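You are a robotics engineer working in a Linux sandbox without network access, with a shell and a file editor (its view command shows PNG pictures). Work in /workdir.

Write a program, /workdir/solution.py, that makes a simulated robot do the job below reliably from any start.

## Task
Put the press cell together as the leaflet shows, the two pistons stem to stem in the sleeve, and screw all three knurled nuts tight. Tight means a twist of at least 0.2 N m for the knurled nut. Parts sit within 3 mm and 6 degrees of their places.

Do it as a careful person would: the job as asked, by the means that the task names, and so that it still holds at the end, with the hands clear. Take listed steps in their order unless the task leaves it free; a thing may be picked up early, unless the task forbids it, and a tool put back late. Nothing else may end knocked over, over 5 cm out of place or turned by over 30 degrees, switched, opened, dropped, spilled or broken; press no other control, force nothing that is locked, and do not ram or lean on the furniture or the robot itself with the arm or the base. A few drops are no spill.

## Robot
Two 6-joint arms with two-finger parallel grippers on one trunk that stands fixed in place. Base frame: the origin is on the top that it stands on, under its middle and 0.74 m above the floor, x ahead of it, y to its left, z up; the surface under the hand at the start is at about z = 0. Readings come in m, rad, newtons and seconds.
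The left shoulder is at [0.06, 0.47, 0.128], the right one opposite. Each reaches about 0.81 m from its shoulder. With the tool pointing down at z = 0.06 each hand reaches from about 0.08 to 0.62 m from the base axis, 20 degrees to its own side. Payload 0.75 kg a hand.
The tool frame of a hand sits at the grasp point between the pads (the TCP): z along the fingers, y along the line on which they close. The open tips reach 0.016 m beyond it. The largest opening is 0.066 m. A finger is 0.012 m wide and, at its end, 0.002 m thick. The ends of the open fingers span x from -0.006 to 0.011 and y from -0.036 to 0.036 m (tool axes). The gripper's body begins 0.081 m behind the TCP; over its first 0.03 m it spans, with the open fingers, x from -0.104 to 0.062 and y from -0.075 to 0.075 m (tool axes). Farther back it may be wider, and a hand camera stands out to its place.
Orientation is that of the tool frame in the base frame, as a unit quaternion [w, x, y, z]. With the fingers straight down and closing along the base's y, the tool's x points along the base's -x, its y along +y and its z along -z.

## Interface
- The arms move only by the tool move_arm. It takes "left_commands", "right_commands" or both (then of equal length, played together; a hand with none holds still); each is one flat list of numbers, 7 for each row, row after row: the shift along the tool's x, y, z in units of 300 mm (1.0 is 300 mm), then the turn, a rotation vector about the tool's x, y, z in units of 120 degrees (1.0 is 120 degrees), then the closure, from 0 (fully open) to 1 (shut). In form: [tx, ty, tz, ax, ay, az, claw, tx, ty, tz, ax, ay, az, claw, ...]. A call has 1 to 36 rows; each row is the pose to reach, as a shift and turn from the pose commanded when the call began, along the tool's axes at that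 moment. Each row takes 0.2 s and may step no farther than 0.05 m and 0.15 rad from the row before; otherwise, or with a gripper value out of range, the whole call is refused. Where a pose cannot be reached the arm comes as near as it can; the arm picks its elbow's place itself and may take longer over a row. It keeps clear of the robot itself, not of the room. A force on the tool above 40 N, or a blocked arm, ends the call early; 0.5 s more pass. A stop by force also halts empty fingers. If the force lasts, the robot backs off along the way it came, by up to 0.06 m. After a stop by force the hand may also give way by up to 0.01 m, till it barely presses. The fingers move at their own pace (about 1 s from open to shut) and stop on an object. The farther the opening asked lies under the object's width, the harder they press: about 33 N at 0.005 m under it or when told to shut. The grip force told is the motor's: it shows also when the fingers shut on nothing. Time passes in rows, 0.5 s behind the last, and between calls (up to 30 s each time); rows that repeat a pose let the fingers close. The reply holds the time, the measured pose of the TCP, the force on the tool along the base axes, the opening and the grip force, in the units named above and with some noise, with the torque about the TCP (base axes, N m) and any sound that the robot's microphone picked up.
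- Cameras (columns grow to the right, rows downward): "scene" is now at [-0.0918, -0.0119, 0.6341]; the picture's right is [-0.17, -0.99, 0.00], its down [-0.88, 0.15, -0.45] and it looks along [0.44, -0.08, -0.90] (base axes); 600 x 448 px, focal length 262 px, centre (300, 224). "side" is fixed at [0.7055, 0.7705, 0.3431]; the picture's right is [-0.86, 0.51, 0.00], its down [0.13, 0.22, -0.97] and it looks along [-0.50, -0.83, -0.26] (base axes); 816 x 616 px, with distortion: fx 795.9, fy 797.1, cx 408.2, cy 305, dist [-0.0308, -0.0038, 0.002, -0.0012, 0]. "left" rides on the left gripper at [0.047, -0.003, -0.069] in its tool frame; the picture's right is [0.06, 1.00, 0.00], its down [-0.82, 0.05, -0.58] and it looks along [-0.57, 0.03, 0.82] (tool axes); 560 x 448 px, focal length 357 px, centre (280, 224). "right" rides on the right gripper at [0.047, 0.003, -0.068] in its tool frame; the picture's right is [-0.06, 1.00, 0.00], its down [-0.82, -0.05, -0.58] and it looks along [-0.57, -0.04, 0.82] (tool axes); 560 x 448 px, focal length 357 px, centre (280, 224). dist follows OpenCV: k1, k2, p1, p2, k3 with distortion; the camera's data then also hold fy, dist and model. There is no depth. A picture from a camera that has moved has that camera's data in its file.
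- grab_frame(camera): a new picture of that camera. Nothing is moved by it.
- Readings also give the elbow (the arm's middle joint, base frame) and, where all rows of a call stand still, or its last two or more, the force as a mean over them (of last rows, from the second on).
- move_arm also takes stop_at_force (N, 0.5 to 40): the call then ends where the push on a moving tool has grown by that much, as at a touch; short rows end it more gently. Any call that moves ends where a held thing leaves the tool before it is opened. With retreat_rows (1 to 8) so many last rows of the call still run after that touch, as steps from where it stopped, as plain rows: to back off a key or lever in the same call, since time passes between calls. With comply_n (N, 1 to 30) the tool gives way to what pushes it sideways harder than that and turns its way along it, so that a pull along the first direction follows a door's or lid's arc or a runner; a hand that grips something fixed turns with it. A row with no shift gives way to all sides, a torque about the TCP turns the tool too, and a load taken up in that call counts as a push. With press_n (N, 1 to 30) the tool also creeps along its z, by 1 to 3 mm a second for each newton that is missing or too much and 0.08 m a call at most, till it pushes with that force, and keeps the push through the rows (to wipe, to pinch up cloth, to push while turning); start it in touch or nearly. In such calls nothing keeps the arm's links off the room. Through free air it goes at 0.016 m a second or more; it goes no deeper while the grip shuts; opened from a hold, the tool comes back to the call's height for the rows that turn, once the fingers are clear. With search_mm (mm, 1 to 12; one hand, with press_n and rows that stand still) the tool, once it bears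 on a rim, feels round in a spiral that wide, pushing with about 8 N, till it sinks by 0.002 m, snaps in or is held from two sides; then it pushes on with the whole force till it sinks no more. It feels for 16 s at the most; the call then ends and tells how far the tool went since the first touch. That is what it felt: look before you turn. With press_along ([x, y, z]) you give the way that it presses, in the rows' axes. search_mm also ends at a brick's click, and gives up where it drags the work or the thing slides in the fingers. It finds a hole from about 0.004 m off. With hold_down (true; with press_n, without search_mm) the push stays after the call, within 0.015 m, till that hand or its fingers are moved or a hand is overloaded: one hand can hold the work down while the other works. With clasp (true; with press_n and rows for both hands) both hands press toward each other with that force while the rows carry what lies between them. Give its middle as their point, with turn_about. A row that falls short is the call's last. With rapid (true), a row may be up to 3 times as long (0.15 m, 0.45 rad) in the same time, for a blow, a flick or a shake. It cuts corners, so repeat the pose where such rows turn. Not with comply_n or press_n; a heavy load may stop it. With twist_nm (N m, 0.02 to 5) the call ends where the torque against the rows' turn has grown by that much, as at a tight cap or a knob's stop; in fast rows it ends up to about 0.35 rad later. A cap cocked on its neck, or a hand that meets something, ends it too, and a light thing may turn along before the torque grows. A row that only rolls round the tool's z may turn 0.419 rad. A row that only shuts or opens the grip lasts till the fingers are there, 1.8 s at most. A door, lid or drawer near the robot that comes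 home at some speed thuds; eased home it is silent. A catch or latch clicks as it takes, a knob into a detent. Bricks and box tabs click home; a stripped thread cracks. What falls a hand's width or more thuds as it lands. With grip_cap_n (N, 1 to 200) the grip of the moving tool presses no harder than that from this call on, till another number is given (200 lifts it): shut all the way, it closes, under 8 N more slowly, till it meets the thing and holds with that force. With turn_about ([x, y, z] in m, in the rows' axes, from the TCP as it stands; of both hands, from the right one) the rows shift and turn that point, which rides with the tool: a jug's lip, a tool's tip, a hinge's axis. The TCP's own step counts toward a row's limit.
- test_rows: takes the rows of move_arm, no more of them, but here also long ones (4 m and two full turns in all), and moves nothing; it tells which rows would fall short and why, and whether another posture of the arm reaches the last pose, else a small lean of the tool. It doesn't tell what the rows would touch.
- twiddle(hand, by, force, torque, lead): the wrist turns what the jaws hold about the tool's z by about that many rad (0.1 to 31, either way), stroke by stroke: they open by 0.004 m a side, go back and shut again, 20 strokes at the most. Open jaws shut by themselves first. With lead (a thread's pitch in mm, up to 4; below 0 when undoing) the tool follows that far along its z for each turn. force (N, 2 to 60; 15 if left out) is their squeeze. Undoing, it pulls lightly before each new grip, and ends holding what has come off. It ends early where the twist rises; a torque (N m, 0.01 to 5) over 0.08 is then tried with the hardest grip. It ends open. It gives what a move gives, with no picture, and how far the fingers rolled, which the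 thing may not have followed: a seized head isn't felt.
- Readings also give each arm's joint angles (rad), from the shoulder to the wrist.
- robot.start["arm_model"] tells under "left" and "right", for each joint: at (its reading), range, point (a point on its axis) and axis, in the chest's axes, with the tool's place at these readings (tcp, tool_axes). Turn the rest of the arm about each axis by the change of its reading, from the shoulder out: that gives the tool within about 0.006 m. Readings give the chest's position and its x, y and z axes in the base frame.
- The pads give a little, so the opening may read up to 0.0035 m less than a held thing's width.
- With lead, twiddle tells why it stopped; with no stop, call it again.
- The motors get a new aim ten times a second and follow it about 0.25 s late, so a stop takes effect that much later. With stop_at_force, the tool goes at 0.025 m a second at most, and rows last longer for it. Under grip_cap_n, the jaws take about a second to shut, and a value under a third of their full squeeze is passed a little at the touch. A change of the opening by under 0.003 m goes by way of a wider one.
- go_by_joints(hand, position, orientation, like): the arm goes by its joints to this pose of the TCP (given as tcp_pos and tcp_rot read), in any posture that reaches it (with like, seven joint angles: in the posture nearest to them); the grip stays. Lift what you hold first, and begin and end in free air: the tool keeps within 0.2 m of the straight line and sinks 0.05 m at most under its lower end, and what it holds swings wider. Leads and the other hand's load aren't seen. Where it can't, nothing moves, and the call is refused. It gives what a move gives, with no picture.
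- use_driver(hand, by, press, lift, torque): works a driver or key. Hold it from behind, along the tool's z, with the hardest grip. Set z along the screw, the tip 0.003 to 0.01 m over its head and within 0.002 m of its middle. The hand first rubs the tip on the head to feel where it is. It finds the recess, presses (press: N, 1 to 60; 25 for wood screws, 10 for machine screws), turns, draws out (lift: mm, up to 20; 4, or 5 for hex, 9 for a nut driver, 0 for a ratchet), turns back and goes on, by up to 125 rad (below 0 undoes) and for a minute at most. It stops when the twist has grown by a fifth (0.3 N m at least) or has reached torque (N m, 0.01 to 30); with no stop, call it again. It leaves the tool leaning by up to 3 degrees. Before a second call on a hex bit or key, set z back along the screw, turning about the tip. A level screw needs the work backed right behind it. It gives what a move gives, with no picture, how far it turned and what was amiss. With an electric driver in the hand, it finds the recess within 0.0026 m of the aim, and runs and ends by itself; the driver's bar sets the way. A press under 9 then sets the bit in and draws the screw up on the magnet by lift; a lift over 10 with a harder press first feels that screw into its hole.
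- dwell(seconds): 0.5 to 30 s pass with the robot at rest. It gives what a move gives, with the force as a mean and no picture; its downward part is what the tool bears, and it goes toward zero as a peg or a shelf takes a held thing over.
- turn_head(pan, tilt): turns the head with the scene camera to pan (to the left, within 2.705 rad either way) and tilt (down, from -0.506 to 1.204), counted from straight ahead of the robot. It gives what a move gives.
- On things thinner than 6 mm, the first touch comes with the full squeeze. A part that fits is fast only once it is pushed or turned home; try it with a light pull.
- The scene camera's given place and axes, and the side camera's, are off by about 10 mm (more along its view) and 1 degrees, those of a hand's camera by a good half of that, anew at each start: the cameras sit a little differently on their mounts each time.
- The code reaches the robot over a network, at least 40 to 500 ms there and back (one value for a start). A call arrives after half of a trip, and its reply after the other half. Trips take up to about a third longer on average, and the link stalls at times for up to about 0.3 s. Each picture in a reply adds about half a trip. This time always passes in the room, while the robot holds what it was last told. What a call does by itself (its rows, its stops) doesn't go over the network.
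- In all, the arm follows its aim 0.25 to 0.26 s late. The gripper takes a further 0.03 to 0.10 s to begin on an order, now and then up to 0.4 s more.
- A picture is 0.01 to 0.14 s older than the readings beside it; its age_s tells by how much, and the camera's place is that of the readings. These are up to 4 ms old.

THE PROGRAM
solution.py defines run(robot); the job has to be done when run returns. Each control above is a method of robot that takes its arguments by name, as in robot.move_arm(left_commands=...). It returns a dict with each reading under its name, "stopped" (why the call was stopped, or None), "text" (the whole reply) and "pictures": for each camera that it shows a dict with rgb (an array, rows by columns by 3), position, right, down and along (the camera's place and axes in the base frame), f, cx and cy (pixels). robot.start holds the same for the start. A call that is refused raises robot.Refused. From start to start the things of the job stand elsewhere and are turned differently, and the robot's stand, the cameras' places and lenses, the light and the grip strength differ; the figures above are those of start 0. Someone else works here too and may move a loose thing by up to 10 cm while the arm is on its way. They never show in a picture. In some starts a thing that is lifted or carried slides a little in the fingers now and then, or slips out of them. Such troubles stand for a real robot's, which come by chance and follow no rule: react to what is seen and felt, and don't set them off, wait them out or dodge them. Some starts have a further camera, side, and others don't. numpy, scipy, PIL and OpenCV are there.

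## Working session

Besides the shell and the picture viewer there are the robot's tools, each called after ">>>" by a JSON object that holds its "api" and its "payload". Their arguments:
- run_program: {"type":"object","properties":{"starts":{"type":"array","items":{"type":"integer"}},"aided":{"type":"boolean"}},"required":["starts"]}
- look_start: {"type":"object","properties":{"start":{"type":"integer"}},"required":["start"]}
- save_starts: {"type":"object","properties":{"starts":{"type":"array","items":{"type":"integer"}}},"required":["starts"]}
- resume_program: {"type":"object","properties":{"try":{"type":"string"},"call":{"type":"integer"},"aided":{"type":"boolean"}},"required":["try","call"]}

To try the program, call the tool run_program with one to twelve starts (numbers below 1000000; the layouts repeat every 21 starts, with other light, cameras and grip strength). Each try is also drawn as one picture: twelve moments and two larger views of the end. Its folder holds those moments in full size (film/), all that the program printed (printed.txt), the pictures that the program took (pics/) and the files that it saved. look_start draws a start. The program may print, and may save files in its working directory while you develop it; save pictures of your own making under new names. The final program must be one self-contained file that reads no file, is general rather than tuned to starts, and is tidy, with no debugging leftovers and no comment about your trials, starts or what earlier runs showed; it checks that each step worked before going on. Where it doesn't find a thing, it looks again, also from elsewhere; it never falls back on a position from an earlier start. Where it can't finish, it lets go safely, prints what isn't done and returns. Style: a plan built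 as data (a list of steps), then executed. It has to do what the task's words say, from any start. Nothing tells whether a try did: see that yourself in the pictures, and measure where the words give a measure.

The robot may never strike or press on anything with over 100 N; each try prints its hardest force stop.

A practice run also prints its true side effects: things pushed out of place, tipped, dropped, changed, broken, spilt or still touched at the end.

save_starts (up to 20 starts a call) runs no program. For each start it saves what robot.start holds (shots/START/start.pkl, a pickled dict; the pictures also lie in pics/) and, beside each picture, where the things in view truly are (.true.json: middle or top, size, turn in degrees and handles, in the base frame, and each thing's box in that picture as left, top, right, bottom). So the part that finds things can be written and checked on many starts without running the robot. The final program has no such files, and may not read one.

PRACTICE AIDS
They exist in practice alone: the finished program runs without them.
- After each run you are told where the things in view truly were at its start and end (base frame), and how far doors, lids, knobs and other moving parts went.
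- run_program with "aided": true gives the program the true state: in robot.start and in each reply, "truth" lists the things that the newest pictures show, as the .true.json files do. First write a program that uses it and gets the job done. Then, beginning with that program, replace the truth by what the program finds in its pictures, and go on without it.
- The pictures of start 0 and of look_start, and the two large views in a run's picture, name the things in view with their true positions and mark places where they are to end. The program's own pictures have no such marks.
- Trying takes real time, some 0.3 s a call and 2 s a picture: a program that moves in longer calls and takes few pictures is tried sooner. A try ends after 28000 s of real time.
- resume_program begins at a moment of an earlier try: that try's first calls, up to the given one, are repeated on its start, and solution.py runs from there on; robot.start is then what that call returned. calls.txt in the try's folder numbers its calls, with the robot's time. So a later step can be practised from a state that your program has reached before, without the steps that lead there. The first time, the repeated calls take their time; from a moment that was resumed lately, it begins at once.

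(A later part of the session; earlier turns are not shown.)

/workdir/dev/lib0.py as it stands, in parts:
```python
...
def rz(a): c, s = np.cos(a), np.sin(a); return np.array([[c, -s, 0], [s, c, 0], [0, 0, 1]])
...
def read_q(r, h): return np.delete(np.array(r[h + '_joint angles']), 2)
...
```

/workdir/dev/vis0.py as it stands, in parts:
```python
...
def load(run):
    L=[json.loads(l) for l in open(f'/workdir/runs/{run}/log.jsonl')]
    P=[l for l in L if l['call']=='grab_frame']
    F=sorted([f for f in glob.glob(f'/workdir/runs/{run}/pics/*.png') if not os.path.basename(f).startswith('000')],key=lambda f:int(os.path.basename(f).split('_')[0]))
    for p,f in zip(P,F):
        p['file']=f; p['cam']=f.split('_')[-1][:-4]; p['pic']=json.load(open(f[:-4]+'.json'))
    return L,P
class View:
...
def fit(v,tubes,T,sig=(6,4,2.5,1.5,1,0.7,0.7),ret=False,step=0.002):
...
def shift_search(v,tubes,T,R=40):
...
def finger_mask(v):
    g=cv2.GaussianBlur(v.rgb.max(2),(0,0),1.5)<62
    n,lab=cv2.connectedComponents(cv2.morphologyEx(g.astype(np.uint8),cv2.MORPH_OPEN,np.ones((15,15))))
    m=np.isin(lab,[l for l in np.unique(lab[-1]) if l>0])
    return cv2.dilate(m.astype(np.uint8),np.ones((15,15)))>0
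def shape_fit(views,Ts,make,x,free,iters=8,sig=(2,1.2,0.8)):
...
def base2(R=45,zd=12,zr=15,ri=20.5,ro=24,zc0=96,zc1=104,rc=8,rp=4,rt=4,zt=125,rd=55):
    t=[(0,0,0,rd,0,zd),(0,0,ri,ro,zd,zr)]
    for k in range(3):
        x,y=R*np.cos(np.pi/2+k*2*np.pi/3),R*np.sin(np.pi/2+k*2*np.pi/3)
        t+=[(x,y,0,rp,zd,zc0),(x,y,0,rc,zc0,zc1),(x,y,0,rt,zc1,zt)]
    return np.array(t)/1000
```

View /workdir/v/a.png

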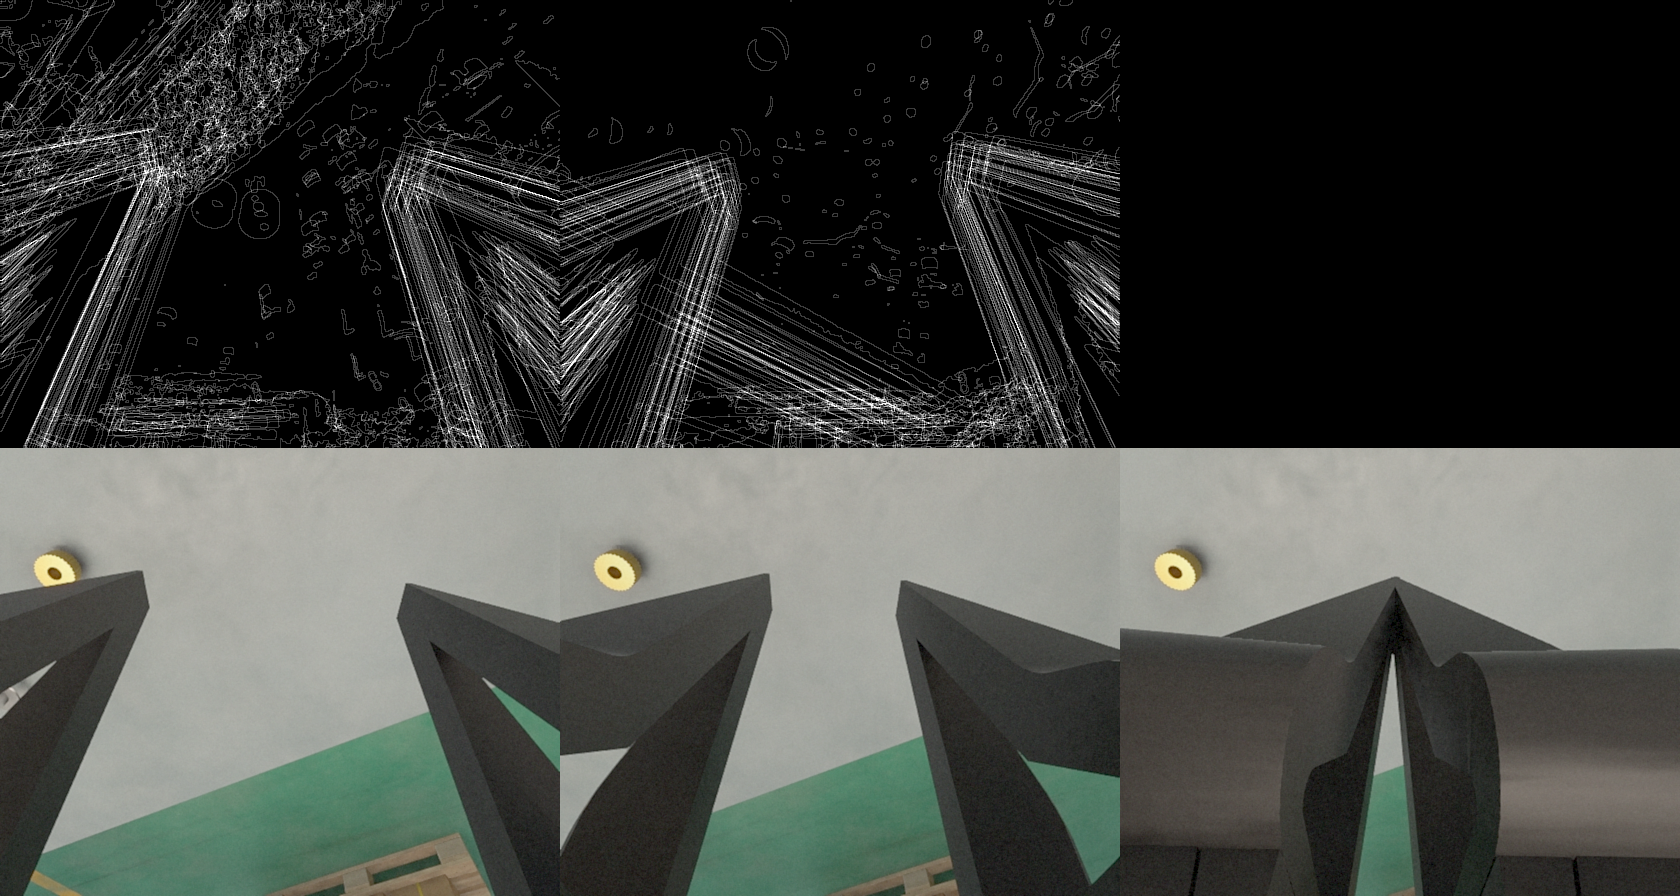

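```bash
mkdir -p /workdir/src && cd /workdir/src && cat > 00_head.py <<'EOF'
"""Assemble the press cell as the leaflet shows and screw its three nuts tight."""
import itertools
from collections import namedtuple

import cv2
import numpy as np
from scipy.optimize import least_squares
from scipy.spatial.transform import Rotation

MM = 0.001
DEG = np.pi / 180
UP = np.array([0.0, 0.0, 1.0])
norm = np.linalg.norm


class Trouble(Exception):
    """A step did not work; the message tells what was seen or felt."""


# ---------------------------------------------------------------- poses

def turn(axis, angle):
    """Rotation matrices about axis 0, 1 or 2, for one angle or an array of them."""
    c, s = np.cos(angle), np.sin(angle)
    i, j = (axis + 1) % 3, (axis + 2) % 3
    R = np.zeros(np.shape(angle) + (3, 3))
    R[..., axis, axis] = 1
    R[..., i, i], R[..., i, j], R[..., j, i], R[..., j, j] = c, -s, s, c
    return R


def pose(R=np.eye(3), p=(0.0, 0.0, 0.0)):
    T = np.zeros(np.broadcast_shapes(np.shape(R)[:-2], np.shape(p)[:-1]) + (4, 4))
    T[..., :3, :3], T[..., :3, 3], T[..., 3, 3] = R, p, 1
    return T


def inv(T):
    R = np.swapaxes(T[..., :3, :3], -1, -2)
    return pose(R, -(R @ T[..., :3, 3:])[..., 0])


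def shifted(T, by):
    return pose(p=by) @ T


def apply(T, points):
    return points @ np.swapaxes(T[..., :3, :3], -1, -2) + T[..., None, :3, 3]


def point(T, p):
    return T[..., :3, :3] @ np.asarray(p, float) + T[..., :3, 3]


def rotvec(R):
    return Rotation.from_matrix(R).as_rotvec()


def rotmat(v):
    return Rotation.from_rotvec(v).as_matrix()


def to_six(T):
    return np.concatenate([T[..., :3, 3], rotvec(T[..., :3, :3])], -1)


def from_six(x):
    return pose(rotmat(x[..., 3:]), x[..., :3])


def wrap(angle, period=2 * np.pi):
    return (angle + period / 2) % period - period / 2


def heading(v):
    return np.arctan2(v[1], v[0])


def flat(angle):
    return np.array([np.cos(angle), np.sin(angle), 0.0])


def swing(a, b):
    """The smallest rotation that takes direction a to direction b."""
    axis = np.cross(a, b)
    return rotmat(axis / (norm(axis) + 1e-12) * np.arctan2(norm(axis), np.dot(a, b)))

EOF
cat > 10_kin.py <<'EOF'

# ---------------------------------------------------------------- the robot's build

SIDE = {'left': 1.0, 'right': -1.0}
UPPER_ARM, ELBOW_BEND, FOREARM, HAND = 0.30585, 0.19595, 0.3, 0.1997
LOW = np.array([-3.054, -1.815, 0.035, -3.054, -1.832, -3.054])
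HIGH = np.array([3.054, 1.221, 3.106, 3.054, 2.199, 3.054])
WRIST_TO_TOOL = turn(1, np.pi / 2)
OPEN = 0.066
TIP = np.array([3.7, 0.0, 16.0]) * MM       # middle of the finger ends, tool frame


def shoulder(side):
    return np.array([0.06, 0.47 * SIDE[side], 0.128])


def chain(side, q):
    """Points on the six joint axes, the axes and the tool pose, for joint angles q (..., 6)."""
    q = np.moveaxis(np.asarray(q, float), -1, 0)
    s = -SIDE[side]
    waist = turn(2, s * q[0])
    fore = waist @ turn(1, q[1] + q[2] - np.pi / 2)
    rolled = fore @ turn(0, s * q[3])
    R = rolled @ turn(1, q[4]) @ turn(0, s * q[5]) @ WRIST_TO_TOOL
    elbow = shoulder(side) + (waist @ turn(1, q[1] + ELBOW_BEND))[..., 2] * UPPER_ARM
    wrist = elbow + fore[..., 0] * FOREARM
    root = np.broadcast_to(shoulder(side), elbow.shape)
    points = np.stack([root, root, elbow, wrist, wrist, wrist], -2)
    axes = np.stack([s * waist[..., 2], waist[..., 1], waist[..., 1],
                     s * fore[..., 0], rolled[..., 1], s * R[..., 2]], -2)
    return points, axes, pose(R, wrist + R[..., 2] * HAND)


def forward(side, q):
    return chain(side, q)[2]


def inverse(side, T, branch):
    """Joint angles for tool poses T with the wrist bent down (branch 1) or up (-1); nan if too far."""
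    s = -SIDE[side]
    w = T[..., :3, 3] - T[..., :3, 2] * HAND - shoulder(side)
    out, far = np.hypot(w[..., 0], w[..., 1]), norm(w, axis=-1)
    with np.errstate(invalid='ignore'):
        at_root = np.arccos((UPPER_ARM**2 + far**2 - FOREARM**2) / (2 * UPPER_ARM * far))
        at_elbow = np.arccos((UPPER_ARM**2 + FOREARM**2 - far**2) / (2 * UPPER_ARM * FOREARM))
    waist = np.arctan2(w[..., 1], w[..., 0])
    lift = np.arctan2(out, w[..., 2]) - at_root - ELBOW_BEND
    bend = np.pi - at_elbow + ELBOW_BEND
    M = turn(1, np.pi / 2 - lift - bend) @ turn(2, -waist) @ T[..., :3, :3] @ WRIST_TO_TOOL.T
    return np.stack([s * waist, lift, bend,
                     s * np.arctan2(branch * M[..., 1, 0], -branch * M[..., 2, 0]),
                     branch * np.arccos(np.clip(M[..., 0, 0], -1, 1)),
                     s * np.arctan2(branch * M[..., 0, 1], branch * M[..., 0, 2])], -1)


def inverse_near(side, T, q):
    """The joint angles for T that lie nearest to q."""
    options = q + wrap(np.array([inverse(side, T, branch) for branch in (1, -1)]) - q)
    best = options[np.argmin(norm(options - q, axis=1))]
    if abs(best[4]) < 0.03:                 # straight wrist: only the sum of the two rolls counts
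        best[3], best[4], best[5] = q[3], best[4] * np.cos(best[3] - q[3]), best[3] + best[5] - q[3]
    return q + wrap(best - q)


def joint_room(q):
    return np.nan_to_num(np.minimum(q - LOW, HIGH - q).min(-1), nan=-1.0)


def weight_torques(side, q):
    """The torques (N m) that the arm's own weight puts on its joints."""
    points, axes, T = chain(side, q)
    root, elbow, wrist = points[..., 0, :], points[..., 2, :], points[..., 3, :]
    masses = [(0.8, root + 0.7 * (elbow - root), 2), (0.85, elbow + 0.62 * (wrist - elbow), 3),
              (0.25, point(T, [0, 0, -0.13]), 5), (0.6, point(T, [-0.025, 0, -0.09]), 6)]
    return sum((np.cross(at[..., None, :] - points, -9.81 * kg * UP) * axes).sum(-1)
               * (np.arange(6) < joints) for kg, at, joints in masses)


def skin(sections, gap=6.0):
    """Points on a body given by rectangular sections (x0, x1, y0, y1, mm behind the finger ends)."""
    def span(a, b, length):
        return np.linspace(a, b, int(np.ceil(length / gap)) + 1)

    sections, points = np.array(sections, float), []
    for a, b in zip(sections, sections[1:]):
        for x0, x1, y0, y1, back in span(a, b, np.abs(b - a).max()):
            points += [(x, y, -back) for x in span(x0, x1, x1 - x0) for y in span(y0, y1, y1 - y0)
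                       if x in (x0, x1) or y in (y0, y1) or back == sections[0, 4]]
    return np.unique(points, axis=0) * MM + TIP * UP


FINGER = skin([(-1.2, 8.6, 0, 2, 0), (-20, 23, 6, 24.5, 49), (-26.6, 27.8, 8, 26, 66),
               (-19, 19, 8, 26.5, 90)], 5.0)
PALM = np.vstack([
    skin([(-17, 17, -75, 75, 90), (-17, 17, -75, 75, 115)], 7.0),                       # rail
    skin([(-32, 32, -60, 60, 108), (-32, 32, -60, 60, 115)], 8.0),                      # back plate
    skin([(-39, -24, -15, 15, 103), (-39, -24, -15, 15, 120)]),                         # motor
    skin([(-104, -39, -24, 24, 113), (-116, -39, -24, 24, 140), (-80, -39, -24, 24, 156)], 8.0),
    skin([(17, 40, -3, 3, 99), (17, 40, -3, 3, 105)]),                                  # camera stalk
    skin([(52, 56, -9, 9, 90), (39, 62, -9, 9, 100), (48, 52, -9, 9, 111)])])           # camera
HAND_BALLS = np.array([                                                                 # x, y, z, radius
    (0, -60, -86, 27), (0, 60, -86, 27), (0, -25, -86, 36), (0, 25, -86, 36), (50, 0, -84, 16),
    (-88, 0, -117, 36), (-45, 0, -110, 30), (-8, 0, -125, 36), (-8, 0, -160, 42)]) * MM
FINGER_BALLS = np.array([(3, 3, 8, 11), (2, 8, -10, 17), (0, 14, -32, 25), (0, 17, -55, 31)]) * MM


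def both_fingers(finger, width):
    one = finger + np.eye(finger.shape[1])[1] * width / 2
    return np.vstack([one, one * (1 - 2 * np.eye(finger.shape[1])[1])])


def arm_balls(side, q):
    """Centres and radii of balls that cover the links from above the shoulder to the wrist."""
    points = chain(side, q)[0]
    root, elbow, wrist = (points[..., k, None, :] for k in (0, 2, 3))
    upper, fore = np.linspace(0.45, 1, 5)[:, None], np.linspace(0.14, 1, 7)[:, None]
    centres = np.concatenate([root + upper * (elbow - root), elbow + fore * (wrist - elbow)], -2)
    return centres, np.r_[[0.06] * 5, [0.045] * 7]

EOF
cd ../dev; cat > mod.py <<'EOF'
import glob
_src=''.join(open(f).read() for f in sorted(glob.glob('/workdir/src/[0-9]*.py')))
open('/tmp/sol_all.py','w').write(_src)
exec(compile(_src,'/tmp/sol_all.py','exec'))
np.set_printoptions(suppress=True,linewidth=200,precision=4)
EOF
cat > t3.py <<'EOF'
from mod import *
import pickle,json,lib0
print(len(FINGER),len(PALM))
rng=np.random.default_rng(0)
for side in SIDE:
    q=np.array([.3,.2,1.5,.7,-.9,2.]); print(inverse(side,forward(side,q),-1),weight_torques(side,q))
ims=[]
for s in (0,7,8,3):
    d=pickle.load(open(f'../shots/{s}/start.pkl','rb')); p=d['pictures']['side']; a=(255*(p['rgb'][:,:,::-1]/255.)**.6).astype(np.uint8).copy()
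    C=inv(pose(np.array([p['right'],p['down'],p['along']]).T,p['position']))
    def ball(c,r,col):
        c=point(C,c)
        if c[2]>0.05: cv2.circle(a,(int(c[0]/c[2]*p['f']+p['cx']),int(c[1]/c[2]*p['f']+p['cy'])),int(r/c[2]*p['f']),col,1)
    for side in SIDE:
        q=lib0.read_q(d,side); T=forward(side,q)
        for c,r in zip(*arm_balls(side,q)): ball(c,r,(0,255,0))
        for b in np.vstack([HAND_BALLS,both_fingers(FINGER_BALLS,OPEN)]): ball(point(T,b[:3]),b[3],(0,255,255))
        for t in np.arange(0,6.28,.15):
            ball(shoulder(side)*[1,1,0]+flat(t)*0.105+[0,0,.008],0.001,(0,0,255)); ball(shoulder(side)*[1,1,0]+flat(t)*0.07+[0,0,.085],0.001,(0,0,255)); ball(shoulder(side)*[1,1,0]+flat(t)*0.06+[0,0,.17],0.001,(0,0,255))
    for z in np.arange(.1,.65,.04): ball([-(z-.08)*.25,0,z],.02,(255,0,255))
    for t in np.arange(0,6.28,.2): ball(flat(t)*0.05+[0,0,.05],0.001,(0,0,255)); ball(flat(t)*0.04+[0,0,.10],0.001,(0,0,255))
    ims.append(a[:520])
cv2.imwrite('../v/a.png',np.vstack([np.hstack(ims[:2]),np.hstack(ims[2:])]))
for s in range(0,12): d=pickle.load(open(f'../shots/{s}/start.pkl','rb')); print(d['pictures']['scene']['position'],d['head pan, tilt'],end='; ')
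EOF
python3 t3.py
```

```text
432 1028
[ 0.3  0.2  1.5  0.7 -0.9  2. ] [0.     7.2332 4.6179 0.4858 0.4989 0.0375]
[ 0.3  0.2  1.5  0.7 -0.9  2. ] [0.     7.2332 4.6179 0.4858 0.4989 0.0375]
[-0.0918 -0.0119  0.6341] [-0.173, 1.108]; [-0.0934 -0.0167  0.6337] [-0.244, 1.115]; [-0.0887 -0.0134  0.637 ] [-0.185, 1.068]; [-0.0819  0.0066  0.6426] [0.086, 0.993]; [-0.0899 -0.0435  0.6472] [-0.555, 0.935]; [-0.0887 -0.026   0.6401] [-0.349, 1.026]; [-0.0775 -0.0276  0.6529] [-0.321, 0.869]; [-0.0949 -0.0015  0.6308] [-0.023, 1.157]; [-0.0752  0.0018  0.6502] [0.021, 0.901]; [-0.0961 -0.0146  0.6312] [-0.225, 1.152]; [-0.1097 -0.0351  0.6281] [-0.609, 1.201]; [-0.0991  0.0031  0.6279] [0.051, 1.204]; 
```

View /workdir/v/a.png

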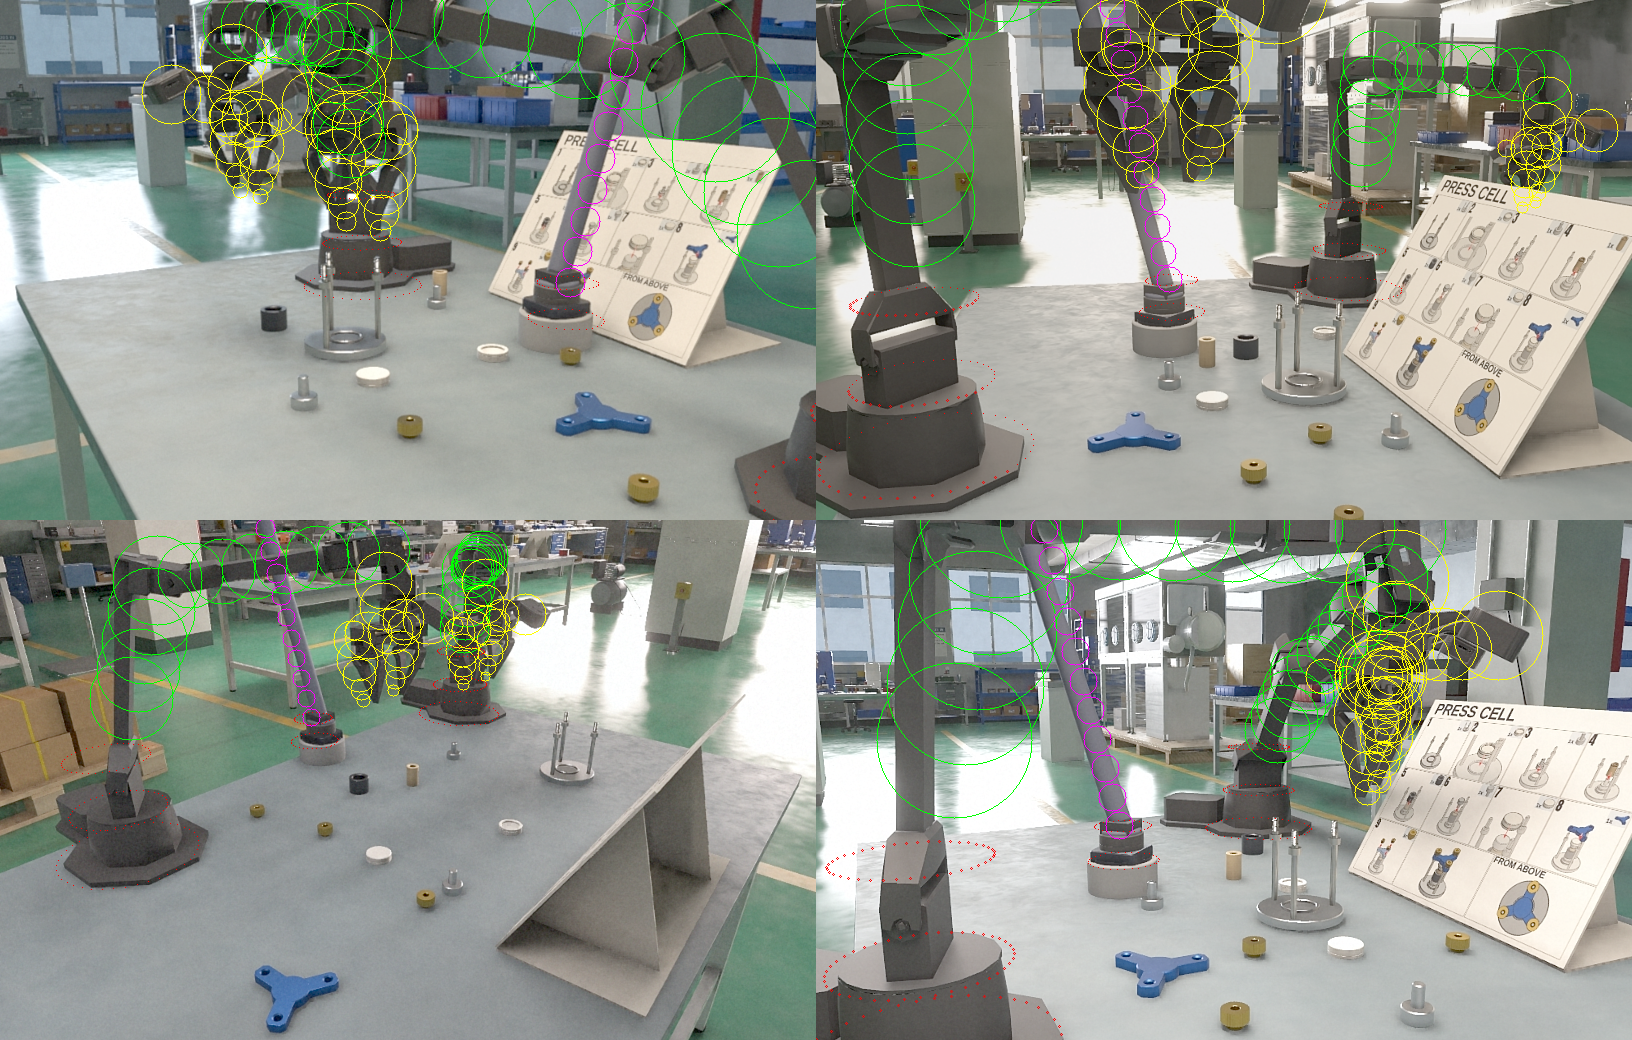

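```bash
cd /workdir/src && cat > 30_room.py <<'EOF'

# ---------------------------------------------------------------- obstacles and ways round them

MAST = np.array([0.0, 0.0, 0.08]), np.array([-0.165, 0.0, 0.67])
FIXTURES = [(0, 0, 0.052, 0, 0.066), (0, 0, 0.037, 0, 0.102), (-0.15, 0, 0.11, 0.59, 0.76)] + [
    (x, y, r, 0, top) for y in (-0.47, 0.47)                    # upright drums: x, y, radius, foot, top
    for x, r, top in ((0.06, 0.11, 0.008), (0.06, 0.072, 0.085), (0.06, 0.055, 0.18),
                      (-0.03, 0.055, 0.065), (-0.09, 0.06, 0.065))]
LEAFLET_HALF_WIDTH, LEAFLET_DEPTH, LEAFLET_HEIGHT, LEAFLET_SLOPE = 0.21, 0.193, 0.265, 62 * DEG


def rod_distance(points, a, b):
    share = ((points - a) * (b - a)).sum(-1, keepdims=True) / ((b - a)**2).sum(-1, keepdims=True)
    return norm(points - a - np.clip(share, 0, 1) * (b - a), axis=-1)


def drum_distance(points, drum):
    x, y, r, foot, top = drum
    out = np.hypot(points[..., 0] - x, points[..., 1] - y) - r
    over = np.maximum(points[..., 2] - top, foot - points[..., 2])
    return np.where((out > 0) & (over > 0), np.hypot(out, over), np.maximum(out, over))


def leaflet_distance(points, leaflet):
    """Distance to the leaflet's stand; its frame is at the middle of the lower edge, y to the back."""
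    x, y, z = np.moveaxis(apply(inv(leaflet), points), -1, 0)
    faces = np.stack([np.abs(x) - LEAFLET_HALF_WIDTH, y - LEAFLET_DEPTH,
                      np.maximum(z * np.cos(LEAFLET_SLOPE) - y * np.sin(LEAFLET_SLOPE),
                                 z - LEAFLET_HEIGHT)])
    return norm(np.maximum(faces, 0), axis=0) + np.minimum(faces.max(0), 0)


class Room:
    """What one arm has to keep clear of."""

    def __init__(self, side, drums, leaflet, other_joints):
        self.side, self.drums, self.leaflet = side, list(drums), leaflet
        other = 'left' if side == 'right' else 'right'
        points, _, T = chain(other, other_joints)
        self.rods = [(*MAST, 0.03), (points[0], points[2], 0.08), (points[2], points[3], 0.07),
                     (points[3], point(T, [0, 0, -0.07]), 0.13)]

    def robot_distance(self, points):
        gaps = [rod_distance(points, a, b) - r for a, b, r in self.rods]
        if self.leaflet is not None:
            gaps.append(leaflet_distance(points, self.leaflet) - 0.008)
        return np.min(gaps, 0)

    def link_gap(self, q):
        """Least gap (m) of the links, and between the hand and its own arm."""
        centres, radii = arm_balls(self.side, q)
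        gaps = [self.robot_distance(centres), centres[..., 2] - 0.02]
        gaps += [drum_distance(centres, d) for d in FIXTURES[:3] + self.drums if d[4] > 0.06]
        points, _, T = chain(self.side, q)
        root, elbow, wrist = (points[..., k, None, :] for k in (0, 2, 3))
        hand = apply(T, HAND_BALLS[:-2, :3])
        own = np.minimum(rod_distance(hand, root, elbow) - 0.04, rod_distance(hand, elbow, wrist) - 0.03)
        return np.minimum((np.min(gaps, 0) - radii).min(-1), (own - HAND_BALLS[:-2, 3]).min(-1))

    def ball_gap(self, T, balls, floor=0.0):
        """Least gap of balls (x, y, z, radius) that ride with the tool at poses T."""
        centres = apply(T, balls[:, :3])
        low, high = centres.reshape(-1, 3).min(0), centres.reshape(-1, 3).max(0)
        gaps = [self.robot_distance(centres), centres[..., 2] - floor]
        for drum in FIXTURES + self.drums:
            if norm(np.clip(drum[:2], low[:2], high[:2]) - drum[:2]) < drum[2] + 0.07:
                gaps.append(drum_distance(centres, drum))
        return (np.min(gaps, 0) - balls[:, 3]).min(-1)

    def hand_gap(self, T, width):
        """Least gap of the hand's true outline at poses T; the finger ends may come down to the table."""
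        outline = np.vstack([PALM, both_fingers(FINGER, width)])
        balls = np.vstack([np.c_[outline, np.zeros(len(outline))], HAND_BALLS[-2:]])
        return self.ball_gap(T, balls, floor=np.where(balls[:, 2] > -0.04, -0.03, 0.0))

    def way(self, start, goal, balls):
        """Joint postures from start to goal whose straight connections are clear, or None."""
        def gap(q):
            return np.minimum(self.link_gap(q), self.ball_gap(forward(self.side, q), balls, floor=0.03))

        def clear(a, b):
            q = np.linspace(a, b, int(np.abs((b - a) * lever).sum() / 0.015) + 2)
            return (gap(q) >= needed(q)).all()

        def needed(q):                      # near either end, no more room than that end has
            away = norm((q[:, None] - ends) * lever, axis=-1)
            return np.minimum(0.02, (end_gaps - 0.003 + 0.25 * away).min(-1))

        lever = np.array([0.5, 0.5, 0.4, 0.2, 0.2, 0.1])
        ends = np.array([start, goal])
        end_gaps = gap(ends)
        if clear(start, goal):
            return [start, goal]
        rng = np.random.default_rng(0)
        for spread in (0.12, 0.3, 0.7):
            share = np.clip(rng.uniform(-0.3, 1.3, (150, 1)) + rng.normal(0, spread, (150, 6)), 0, 1)
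            nodes = start + share * (goal - start) + spread * rng.normal(
                [0, -1, -1, 0, 1, 0], [0.5, 1.5, 1.5, 0.5, 1.5, 0.5], (150, 6))
            nodes = np.vstack([ends, nodes[(gap(nodes) >= needed(nodes)) & (joint_room(nodes) > 0.1)]])
            length = norm((nodes[:, None] - nodes) * lever, axis=-1) + 0.03
            cost, before = np.full(length.shape, np.inf), {0: None}
            cost[0, 1:] = length[0, 1:]
            for _ in range(1200):
                i, j = np.unravel_index(np.argmin(cost + 1.5 * length[1]), cost.shape)
                so_far, cost[i, j] = cost[i, j], np.inf
                if np.isinf(so_far):
                    break
                if not clear(nodes[i], nodes[j]):
                    continue
                before[j] = i
                if j == 1:
                    route = [1]
                    while before[route[0]] is not None:
                        route.insert(0, before[route[0]])
                    return list(nodes[route])
                cost[j] = so_far + length[j]
                cost[:, list(before)] = np.inf
        return None

EOF
cd ../dev; cat > bot1.py <<'EOF'

import json
def read_pose(r, h):
    w, x, y, z = r[h + '_tcp_rot']
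    return pose(Rotation.from_quat([x, y, z, w]).as_matrix(), r[h + '_tcp_pos'])
def read_q(r, h): return np.delete(np.array(r[h + '_joint angles']), 2)
class Bot:
    def __init__(s, robot):
        s.r = robot; s.last = robot.start; s.n = 0
        s.cmd = {h: None for h in SIDE}; s.claw = {h: 0.0 for h in SIDE}
        s.f = open('log.jsonl', 'w')
    def call(s, name, tag='', **kw):
        r = getattr(s.r, name)(**kw); s.n += 1
        if 'left_tcp_pos' in r: s.last = r
        d = {k: v for k, v in s.last.items() if k not in ('pictures', 'text', 'arm_model', 'truth')}
        d.update(n=s.n, call=name, tag=tag, truth=r.get('truth'), cmd={h: None if s.cmd[h] is None else s.cmd[h].tolist() for h in SIDE})
        s.f.write(json.dumps(d) + '\n'); s.f.flush()
        if r.get('stopped'): print(s.n, name, tag, 'STOPPED', r['stopped'])
        return r
    def jump(s, h, q, tag=''):
        T = forward(h, q); x, y, z, w = Rotation.from_matrix(T[:3, :3]).as_quat()
        s.cmd[h] = q
        return s.call('go_by_joints', tag, hand=h, position=T[:3, 3].tolist(), orientation=[w, x, y, z])
    def play(s, h, qs, tag='', **kw):
        for i in range(0, len(qs), 36):
            D = to_six(inv(forward(h, s.cmd[h])) @ forward(h, np.array(qs[i:i + 36])))
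            rows = np.c_[D[:, :3] / 0.3, D[:, 3:] / (120 * DEG), np.full(len(D), s.claw[h])]
            s.cmd[h] = np.array(qs[i:i + 36][-1])
            r = s.call('move_arm', tag, **{h + '_commands': rows.ravel().tolist()}, **kw)
        return r
    def follow(s, h, way, tag=''):
        qs = []
        for a, b in zip(way, way[1:]):
            T = forward(h, np.linspace(a, b, 21)); D = to_six(inv(T[:-1]) @ T[1:]) * 20
            n = int(max(norm(D[:, :3], axis=1).max() / 0.04, norm(D[:, 3:], axis=1).max() / 0.14, abs(b - a).max() / 0.2)) + 1
            qs += list(np.linspace(a, b, n + 1)[1:])
        r = s.play(h, qs + qs[-1:], tag)
        if abs(read_q(r, h) - qs[-1]).max() > 0.05: print(s.n, 'DEV', (read_q(r, h) - qs[-1]).round(2), qs[-1].round(2))
    def pic(s, cam, tag=''):
        return s.call('grab_frame', tag, camera=cam)['pictures'][cam]
EOF
cat > e3.py <<'EOF'
def run(robot):
    b = Bot(robot); th = {t['name']: t for t in robot.start['truth']}
    B = np.array(th['press cell base']['centre']); lf = th.get('leaflet', dict(centre=[-0.17, -0.043, 0], yaw=89))
    LF = pose(turn(2, lf['yaw'] * DEG), [*lf['centre'][:2], 0]) @ pose(p=[0, -0.0965, 0])
    rng = np.random.default_rng(int(abs(B[0]) * 1e4)); balls = np.vstack([HAND_BALLS, both_fingers(FINGER_BALLS, OPEN)])
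    PARK = np.array([0.2, -0.6, 1.7, 0, 1.7, 0])
    for h in SIDE: b.jump(h, read_q(robot.start, h))
    def room(h): return Room(h, [(B[0], B[1], 0.058, 0, 0.128)], LF, b.cmd['left' if h == 'right' else 'right'])
    for h in SIDE: b.follow(h, room(h).way(b.cmd[h], PARK, balls))
    for h in SIDE:
        R = room(h); Q = []
        while len(Q) < 22:
            z = turn(2, rng.uniform(0, 6.28)) @ turn(1, rng.uniform(0, 1.1)) @ -UP
            x = np.cross(z, rng.normal(size=3)); x /= norm(x)
            T = pose(np.array([x, np.cross(z, x), z]).T, B - z * rng.uniform(0.17, 0.27)) @ pose(turn(1, 0.42)) @ pose(p=[-0.047, 0, 0.068])
            q = inverse(h, T, rng.choice([1, -1]))
            if joint_room(q) > 0.12 and abs(q[3]) < 2 and abs(q[4]) > 0.2 and R.link_gap(q) > 0.02 and R.ball_gap(T, balls, 0.03) > 0.02: Q.append(q)
        k = 0
        while Q:
            q = Q.pop(int(np.argmin([norm(q - b.cmd[h]) for q in Q])))
            w = R.way(b.cmd[h], q, balls)
            if w is None: print('no way'); continue
            b.follow(h, w); b.pic(h, 'base'); k += 1
            if k in (1, 12):
                for c in (0.3, 0.55, 0):
                    b.claw[h] = c; b.play(h, [q]); b.pic(h, 'claw')
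        if h == 'right':
            for sg in (1, -1):
                for i in range(8): b.play(h, [b.cmd[h] + sg * 0.004], 'step'); b.pic(h, 'step')
            for i in range(4): b.call('dwell', 'creep', seconds=2); b.pic(h, 'creep')
        b.follow(h, R.way(b.cmd[h], PARK, balls))
EOF
cat ../src/[0-9]*.py bot1.py e3.py > ../solution.py
```

```text
(no output)
```

>>> {"api": "run_program", "payload": {"starts": [0,2,14], "aided": true}}

```text
start 0: the program ran to its end; ended at 172 s after 158 calls; force stops 0; side effects: none; picture: runs/007_start0/film.png
truly, at the start (base frame, m): press cell base middle [0.256, -0.127, 0.062], turned 60.0 degrees; insulating cup middle [0.11, 0.005, 0.006], turned 88.0 degrees; cell piston middle [0.042, -0.23, 0.018], turned 99.0 degrees; pellet sleeve middle [-0.005, -0.292, 0.02], turned -13.0 degrees; steel jacket middle [0.304, -0.26, 0.015], turned -162.0 degrees; cell piston middle [0.385, 0.025, 0.018], turned 40.0 degrees; insulating cup middle [0.284, 0.0, 0.006], turned 117.0 degrees; three-armed top plate middle [0.147, 0.224, 0.006], turned -88.0 degrees; knurled nut middle [0.325, 0.15, 0.009], turned 78.0 degrees; knurled nut middle [0.04, 0.075, 0.009], turned 115.0 degrees; knurled nut middle [0.22, 0.363, 0.009], turned -88.0 degrees
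truly, at the end (base frame, m): press cell base middle [0.256, -0.127, 0.062], turned 60.0 degrees; insulating cup middle [0.11, 0.005, 0.006], turned 88.0 degrees; cell piston middle [0.042, -0.23, 0.018], turned 99.0 degrees; pellet sleeve middle [-0.005, -0.292, 0.02], turned -13.0 degrees; steel jacket middle [0.304, -0.26, 0.015], turned -162.0 degrees; cell piston middle [0.385, 0.025, 0.018], turned 40.0 degrees; insulating cup middle [0.284, 0.0, 0.006], turned 117.0 degrees; three-armed top plate middle [0.147, 0.224, 0.006], turned -88.0 degrees; knurled nut middle [0.325, 0.15, 0.009], turned 78.0 degrees; knurled nut middle [0.04, 0.075, 0.009], turned 115.0 degrees; knurled nut middle [0.22, 0.363, 0.009], turned -88.0 degrees
33 DEV [ 0.    0.05 -0.01 -0.    0.01 -0.01] [1.14 0.61 0.91 0.31 1.36 0.75]

start 2: the program ran to its end; ended at 206 s after 159 calls; force stops 0; side effects: none; picture: runs/007_start2/film.png
truly, at the start (base frame, m): press cell base middle [0.162, -0.064, 0.062], turned 117.0 degrees; insulating cup middle [0.402, 0.13, 0.006], turned 133.0 degrees; cell piston middle [0.34, 0.305, 0.018], turned 127.0 degrees; pellet sleeve middle [0.451, 0.027, 0.02], turned 15.0 degrees; steel jacket middle [0.219, 0.166, 0.015], turned -112.0 degrees; cell piston middle [0.391, -0.413, 0.018], turned 152.0 degrees; insulating cup middle [0.237, -0.251, 0.006], turned -127.0 degrees; three-armed top plate middle [0.35, -0.544, 0.006], turned 176.0 degrees; knurled nut middle [0.343, -0.149, 0.009], turned 118.0 degrees; knurled nut middle [0.199, -0.412, 0.009], turned 124.0 degrees; knurled nut middle [0.41, -0.309, 0.009], turned 46.0 degrees; leaflet middle [0.606, -0.158, 0.133], turned -86.0 degrees
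truly, at the end (base frame, m): press cell base middle [0.162, -0.064, 0.062], turned 117.0 degrees; insulating cup middle [0.402, 0.13, 0.006], turned 133.0 degrees; cell piston middle [0.34, 0.305, 0.018], turned 127.0 degrees; pellet sleeve middle [0.451, 0.027, 0.02], turned 15.0 degrees; steel jacket middle [0.219, 0.166, 0.015], turned -112.0 degrees; cell piston middle [0.391, -0.413, 0.018], turned 152.0 degrees; insulating cup middle [0.237, -0.251, 0.006], turned -127.0 degrees; three-armed top plate middle [0.35, -0.544, 0.006], turned 176.0 degrees; knurled nut middle [0.343, -0.149, 0.009], turned 118.0 degrees; knurled nut middle [0.199, -0.412, 0.009], turned 124.0 degrees; knurled nut middle [0.41, -0.309, 0.009], turned 46.0 degrees

start 14: the program ran to its end; ended at 189 s after 159 calls; force stops 0; side effects: none; picture: runs/007_start14/film.png
truly, at the start (base frame, m): press cell base middle [0.321, 0.066, 0.062], turned 162.0 degrees; insulating cup middle [0.47, 0.113, 0.006], turned -106.0 degrees; cell piston middle [0.573, -0.063, 0.018], turned -159.0 degrees; pellet sleeve middle [0.214, 0.044, 0.02], turned 118.0 degrees; steel jacket middle [0.473, 0.024, 0.015], turned 146.0 degrees; cell piston middle [0.396, -0.352, 0.018], turned 125.0 degrees; insulating cup middle [0.4, -0.221, 0.006], turned -119.0 degrees; three-armed top plate middle [0.383, -0.07, 0.006], turned 4.0 degrees; knurled nut middle [0.209, -0.09, 0.009], turned 57.0 degrees; knurled nut middle [0.464, -0.252, 0.009], turned -48.0 degrees; knurled nut middle [0.479, -0.371, 0.009], turned 24.0 degrees; leaflet middle [0.714, -0.023, 0.133], turned -88.0 degrees
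truly, at the end (base frame, m): press cell base middle [0.321, 0.066, 0.062], turned 162.0 degrees; insulating cup middle [0.47, 0.113, 0.006], turned -106.0 degrees; cell piston middle [0.573, -0.063, 0.018], turned -159.0 degrees; pellet sleeve middle [0.214, 0.044, 0.02], turned 118.0 degrees; steel jacket middle [0.473, 0.024, 0.015], turned 146.0 degrees; cell piston middle [0.396, -0.352, 0.018], turned 125.0 degrees; insulating cup middle [0.4, -0.221, 0.006], turned -119.0 degrees; three-armed top plate middle [0.383, -0.07, 0.006], turned 4.0 degrees; knurled nut middle [0.209, -0.09, 0.009], turned 57.0 degrees; knurled nut middle [0.464, -0.252, 0.009], turned -48.0 degrees; knurled nut middle [0.479, -0.371, 0.009], turned 24.0 degrees
106 DEV [ 0.01  0.05  0.01 -0.    0.01  0.01] [ 1.19  0.57  0.78 -0.17  1.4  -2.74]
```

```bash
cd /workdir/dev; cat > t4.py <<'EOF'
from vis0 import *
import pickle
np.set_printoptions(suppress=True,linewidth=200)
def b3(**k): return np.delete(base2(**k),1,0)
x=dict(R=45,zd=12,zc0=94.6,zc1=102.7,rc=7.6,rp=3.9,rt=3.9,zt=123.7,rd=55.2)
V=[];Ts=[];PP=[]
for run in ('007_start0','007_start2','007_start14'):
    L,P=load(run); t=[t for t in P[0]['truth'] if t['name']=='press cell base'][0]
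    B=pose(rz(np.radians(t['yaw'])),[*t['centre'][:2],0])
    for h in SIDE:
        Q=[p for p in P if p['cam']==h and p['tag']!='claw']; W=[View(p) for p in Q]
        class A: rgb=np.percentile([w.rgb for w in W[:22]],60,axis=0).astype(np.uint8)
        m=finger_mask(A)
        for p,v in zip(Q,W):
            v.mask=m; T=shift_search(v,b3(**x),inv(v.T)@B); Ts.append(fit(v,b3(**x),T)); V.append(v); p.update(run=run,B=B,C=v.T); PP.append(p)
idx=[i for i,p in enumerate(PP) if p['tag']=='base'][::2]
x=shape_fit([V[i] for i in idx],[Ts[i] for i in idx],b3,x,[k for k in x if k!='R'],5)
for p,v,T in zip(PP,V,Ts):
    p['T'],o=fit(v,b3(**x),T,sig=(2,1.2,.8,.7),ret=True); p['H']=o['H']; p['score']=o['W'].mean()
pickle.dump(PP,open('cal.pkl','wb'))
print(np.round([p['score'] for p in PP],2))
EOF
time python3 t4.py
```

```text
{'R': 45.0, 'zd': 12.7, 'zc0': 94.85, 'zc1': 102.9, 'rc': 7.67, 'rp': 3.88, 'rt': 3.84, 'zt': 123.99, 'rd': 55.3} [0.38 0.34 0.36 0.33 0.34 0.32 0.33 0.35 0.32 0.33 0.36 0.46 0.38 0.35 0.4  0.46 0.4  0.36 0.38 0.44 0.39 0.36 0.37 0.42 0.35 0.43 0.42 0.37 0.37 0.41 0.35 0.36 0.35 0.27 0.29 0.27 0.29 0.32 0.26
 0.28 0.27 0.24 0.27 0.32 0.37 0.34 0.32 0.37 0.33 0.29 0.35 0.35 0.38 0.35 0.35 0.39 0.41 0.4  0.38 0.36 0.39 0.39 0.43 0.43 0.4  0.38]
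[0.72 0.78 0.77 0.68 0.68 0.73 0.72 0.73 0.73 0.84 0.8  0.77 0.74 0.7  0.72 0.8  0.77 0.79 0.83 0.69 0.72 0.75 0.74 0.78 0.77 0.77 0.79 0.77 0.77 0.8  0.73 0.64 0.75 0.71 0.71 0.71 0.79 0.78 0.75
 0.73 0.8  0.78 0.75 0.68 0.69 0.69 0.69 0.69 0.68 0.67 0.65 0.63 0.64 0.65 0.64 0.66 0.67 0.68 0.68 0.7  0.7  0.7  0.7  0.7  0.77 0.78 0.77 0.74 0.71 0.75 0.74 0.71 0.76 0.82 0.78 0.74 0.78 0.77
 0.8  0.83 0.81 0.78 0.77 0.74 0.76 0.76 0.84 0.75 0.76 0.86 0.86 0.82 0.81 0.9  0.82 0.83 0.85 0.87 0.82 0.78 0.84 0.85 0.82 0.89 0.83 0.79 0.76 0.84 0.82 0.83 0.81 0.82 0.8  0.81 0.78 0.78 0.78
 0.78 0.78 0.79 0.79 0.8  0.82 0.83 0.82 0.82 0.82 0.82 0.75 0.52 0.71 0.8  0.83 0.81 0.78 0.79 0.84 0.79 0.84 0.79 0.8  0.79 0.8  0.76 0.74 0.74 0.78 0.83 0.75 0.74 0.7  0.69 0.71 0.72 0.76 0.74
 0.77 0.8  0.81 0.78 0.65 0.64 0.67 0.76 0.68 0.78 0.79 0.78 0.69 0.68 0.67 0.73 0.73 0.71 0.71 0.72 0.72 0.71 0.7  0.72 0.72 0.71 0.71 0.71 0.71 0.71 0.7  0.71 0.7  0.7  0.69 0.7 ]
real	0m25.823s
user	0m25.080s
sys	0m0.813s
```

```bash
cd /workdir/dev; cat > t5.py <<'EOF'
from mod import *
import pickle,lib0
np.set_printoptions(precision=2)
PP=pickle.load(open('cal.pkl','rb')); out={}
for run in ('007_start0','007_start2','007_start14'):
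  for h in SIDE:
    Q=[p for p in PP if p['run']==run and p['cam']==h]
    M0=from_six(np.mean([to_six(inv(lib0.read_pose(p,h))@p['C']) for p in Q],0))
    for p in Q: p['q']=inverse_near(h,p['C']@inv(M0),lib0.read_q(p,h))
    Q=[p for p in Q if p['tag']=='base' and p['score']>0.6]
    q=np.array([p['q'] for p in Q]); T=np.array([p['T'] for p in Q]); tau=weight_torques(h,q); B=Q[0]['B']; mid=pose(p=[0,0,.06])
    for name,n in (('mount',9),('off',15),('sag',21),('lash',27)):
        def res(x,raw=False):
            x=np.r_[x,np.zeros(27-n)]
            C=forward(h,q+x[9:15]+x[15:21]*tau+x[21:27]*np.tanh(tau/0.05))@from_six(x[:6])@M0
            e=to_six(inv(B@from_six(np.r_[x[6:8],0,0,0,x[8]])@mid)@C@T@mid)*np.r_[[1e3]*3,[57.3]*3]
            return e if raw else np.r_[(e/[.3,.3,.3,.1,.1,.1]).ravel(),x/np.r_[[.02]*6,.0003,.0003,.005,[.05]*18]]
        r=least_squares(res,np.zeros(n),loss='soft_l1'); e=res(r.x,True)
        print(run,h,name,'rms',np.sqrt((e**2).mean(0)))
        if n>=21: print('    mount',to_six(from_six(r.x[:6])@M0)[:3]*1e3-M0[:3,3]*1e3,r.x[3:6]/DEG,'off',r.x[9:15]/DEG,'sag',r.x[16:21]/DEG,'lash',r.x[22:]/DEG)
    out[run,h]=from_six(r.x[:6])@M0
pickle.dump((PP,out),open('cal2.pkl','wb'))
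EOF
python3 t5.py
```

```text
007_start0 left mount rms [6.3  4.64 5.56 0.8  1.86 1.11]
007_start0 left off rms [0.36 0.37 0.46 0.17 0.19 0.07]
007_start0 left sag rms [0.39 0.41 0.38 0.15 0.22 0.06]
    mount [-3.91  1.98 -6.45] [-0.06 -0.58  0.06] off [ 0.58  0.86 -0.13 -2.23  0.56 -0.4 ] sag [-0.02 -0.05 -0.07 -0.07 -0.17] lash []
007_start0 left lash rms [0.4  0.4  0.38 0.15 0.21 0.06]
    mount [-3.9   1.97 -6.43] [-0.06 -0.58  0.06] off [ 0.58  0.43 -0.06 -2.23  0.56 -0.39] sag [-0.02 -0.05 -0.11 -0.07 -0.5 ] lash [ 0.43 -0.06  0.02  0.    0.03]
007_start0 right mount rms [0.61 0.91 0.66 0.27 0.52 0.22]
007_start0 right off rms [0.18 0.26 0.44 0.14 0.08 0.06]
007_start0 right sag rms [0.21 0.27 0.42 0.14 0.07 0.05]
    mount [-2.36 -3.39  8.12] [ 0.02  0.75 -0.17] off [ 0.09 -0.27  0.04  0.02 -0.49 -1.12] sag [ 0.01  0.01 -0.06 -0.02 -0.25] lash []
007_start0 right lash rms [0.21 0.27 0.42 0.14 0.07 0.05]
    mount [-2.36 -3.39  8.13] [ 0.02  0.75 -0.17] off [ 0.09 -0.13  0.02  0.02 -0.49 -1.12] sag [ 0.01  0.01 -0.06 -0.06 -0.39] lash [-0.13  0.02  0.    0.01  0.01]
007_start2 left mount rms [5.33 9.24 5.96 2.06 1.49 1.51]
007_start2 left off rms [0.46 1.61 0.58 0.27 0.13 0.28]
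007_start2 left sag rms [0.41 1.54 0.51 0.25 0.12 0.27]
    mount [ -1.12   0.24 -11.72] [ 0.16 -0.14  0.21] off [ 0.02  0.36 -0.33  2.23 -2.45 -1.48] sag [ 0.01  0.04 -0.29  0.2  -0.43] lash []
007_start2 left lash rms [0.38 1.53 0.47 0.25 0.12 0.26]
    mount [ -1.09   0.25 -11.59] [ 0.16 -0.14  0.21] off [ 0.02  0.19 -0.08  2.19 -2.45 -1.45] sag [ 0.   -0.01 -0.61  0.13  0.36] lash [ 0.19 -0.08  0.12  0.03 -0.05]
007_start2 right mount rms [5.25 8.25 8.24 2.65 2.66 0.75]
007_start2 right off rms [0.25 0.45 0.5  0.11 0.15 0.07]
007_start2 right sag rms [0.33 0.32 0.35 0.06 0.12 0.07]
    mount [ 1.32 -2.38 -9.96] [ 0.36 -0.07 -0.17] off [-1.23 -0.56  1.28  3.86  0.68 -1.12] sag [ 0.   -0.28 -0.25  0.06 -0.52] lash []
007_start2 right lash rms [0.33 0.31 0.35 0.06 0.12 0.07]
    mount [ 1.33 -2.37 -9.96] [ 0.36 -0.07 -0.17] off [-1.23 -0.28  0.65  3.86  0.68 -1.13] sag [ 0.   -0.28 -0.27  0.09 -1.49] lash [-0.28  0.65  0.   -0.01  0.08]
007_start14 left mount rms [3.03 3.7  5.53 1.62 1.72 0.65]
007_start14 left off rms [0.22 0.19 0.42 0.1  0.07 0.05]
007_start14 left sag rms [0.27 0.19 0.39 0.08 0.05 0.05]
    mount [ -0.89  -0.34 -14.54] [ 0.02 -0.26 -0.16] off [-1.09 -0.23  0.07  2.36  0.45  1.08] sag [ 0.01  0.01 -0.1  -0.14 -0.33] lash []
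007_start14 left lash rms [0.27 0.19 0.39 0.08 0.05 0.05]
    mount [ -0.87  -0.33 -14.56] [ 0.02 -0.26 -0.16] off [-1.1  -0.11  0.04  2.36  0.45  1.08] sag [ 0.01  0.01 -0.13 -0.28 -1.99] lash [-0.11  0.04  0.01  0.02  0.13]
007_start14 right mount rms [2.74 2.51 2.95 0.3  0.3  0.56]
007_start14 right off rms [0.45 0.59 0.79 0.13 0.39 0.09]
007_start14 right sag rms [0.48 0.59 0.71 0.16 0.32 0.09]
    mount [9.05 3.35 0.73] [-0.16  0.34 -0.13] off [-0.19  0.13  0.68  0.58 -0.85 -0.87] sag [ 0.   -0.05 -0.24 -0.24 -0.57] lash []
007_start14 right lash rms [0.51 0.57 0.72 0.15 0.29 0.1 ]
    mount [9.12 3.39 0.73] [-0.17  0.3  -0.13] off [-0.16  0.09  0.26  0.54 -0.81 -0.85] sag [ 0.01 -0.03 -0.41  0.05  0.99] lash [ 0.09  0.26  0.05 -0.12 -0.15]
```

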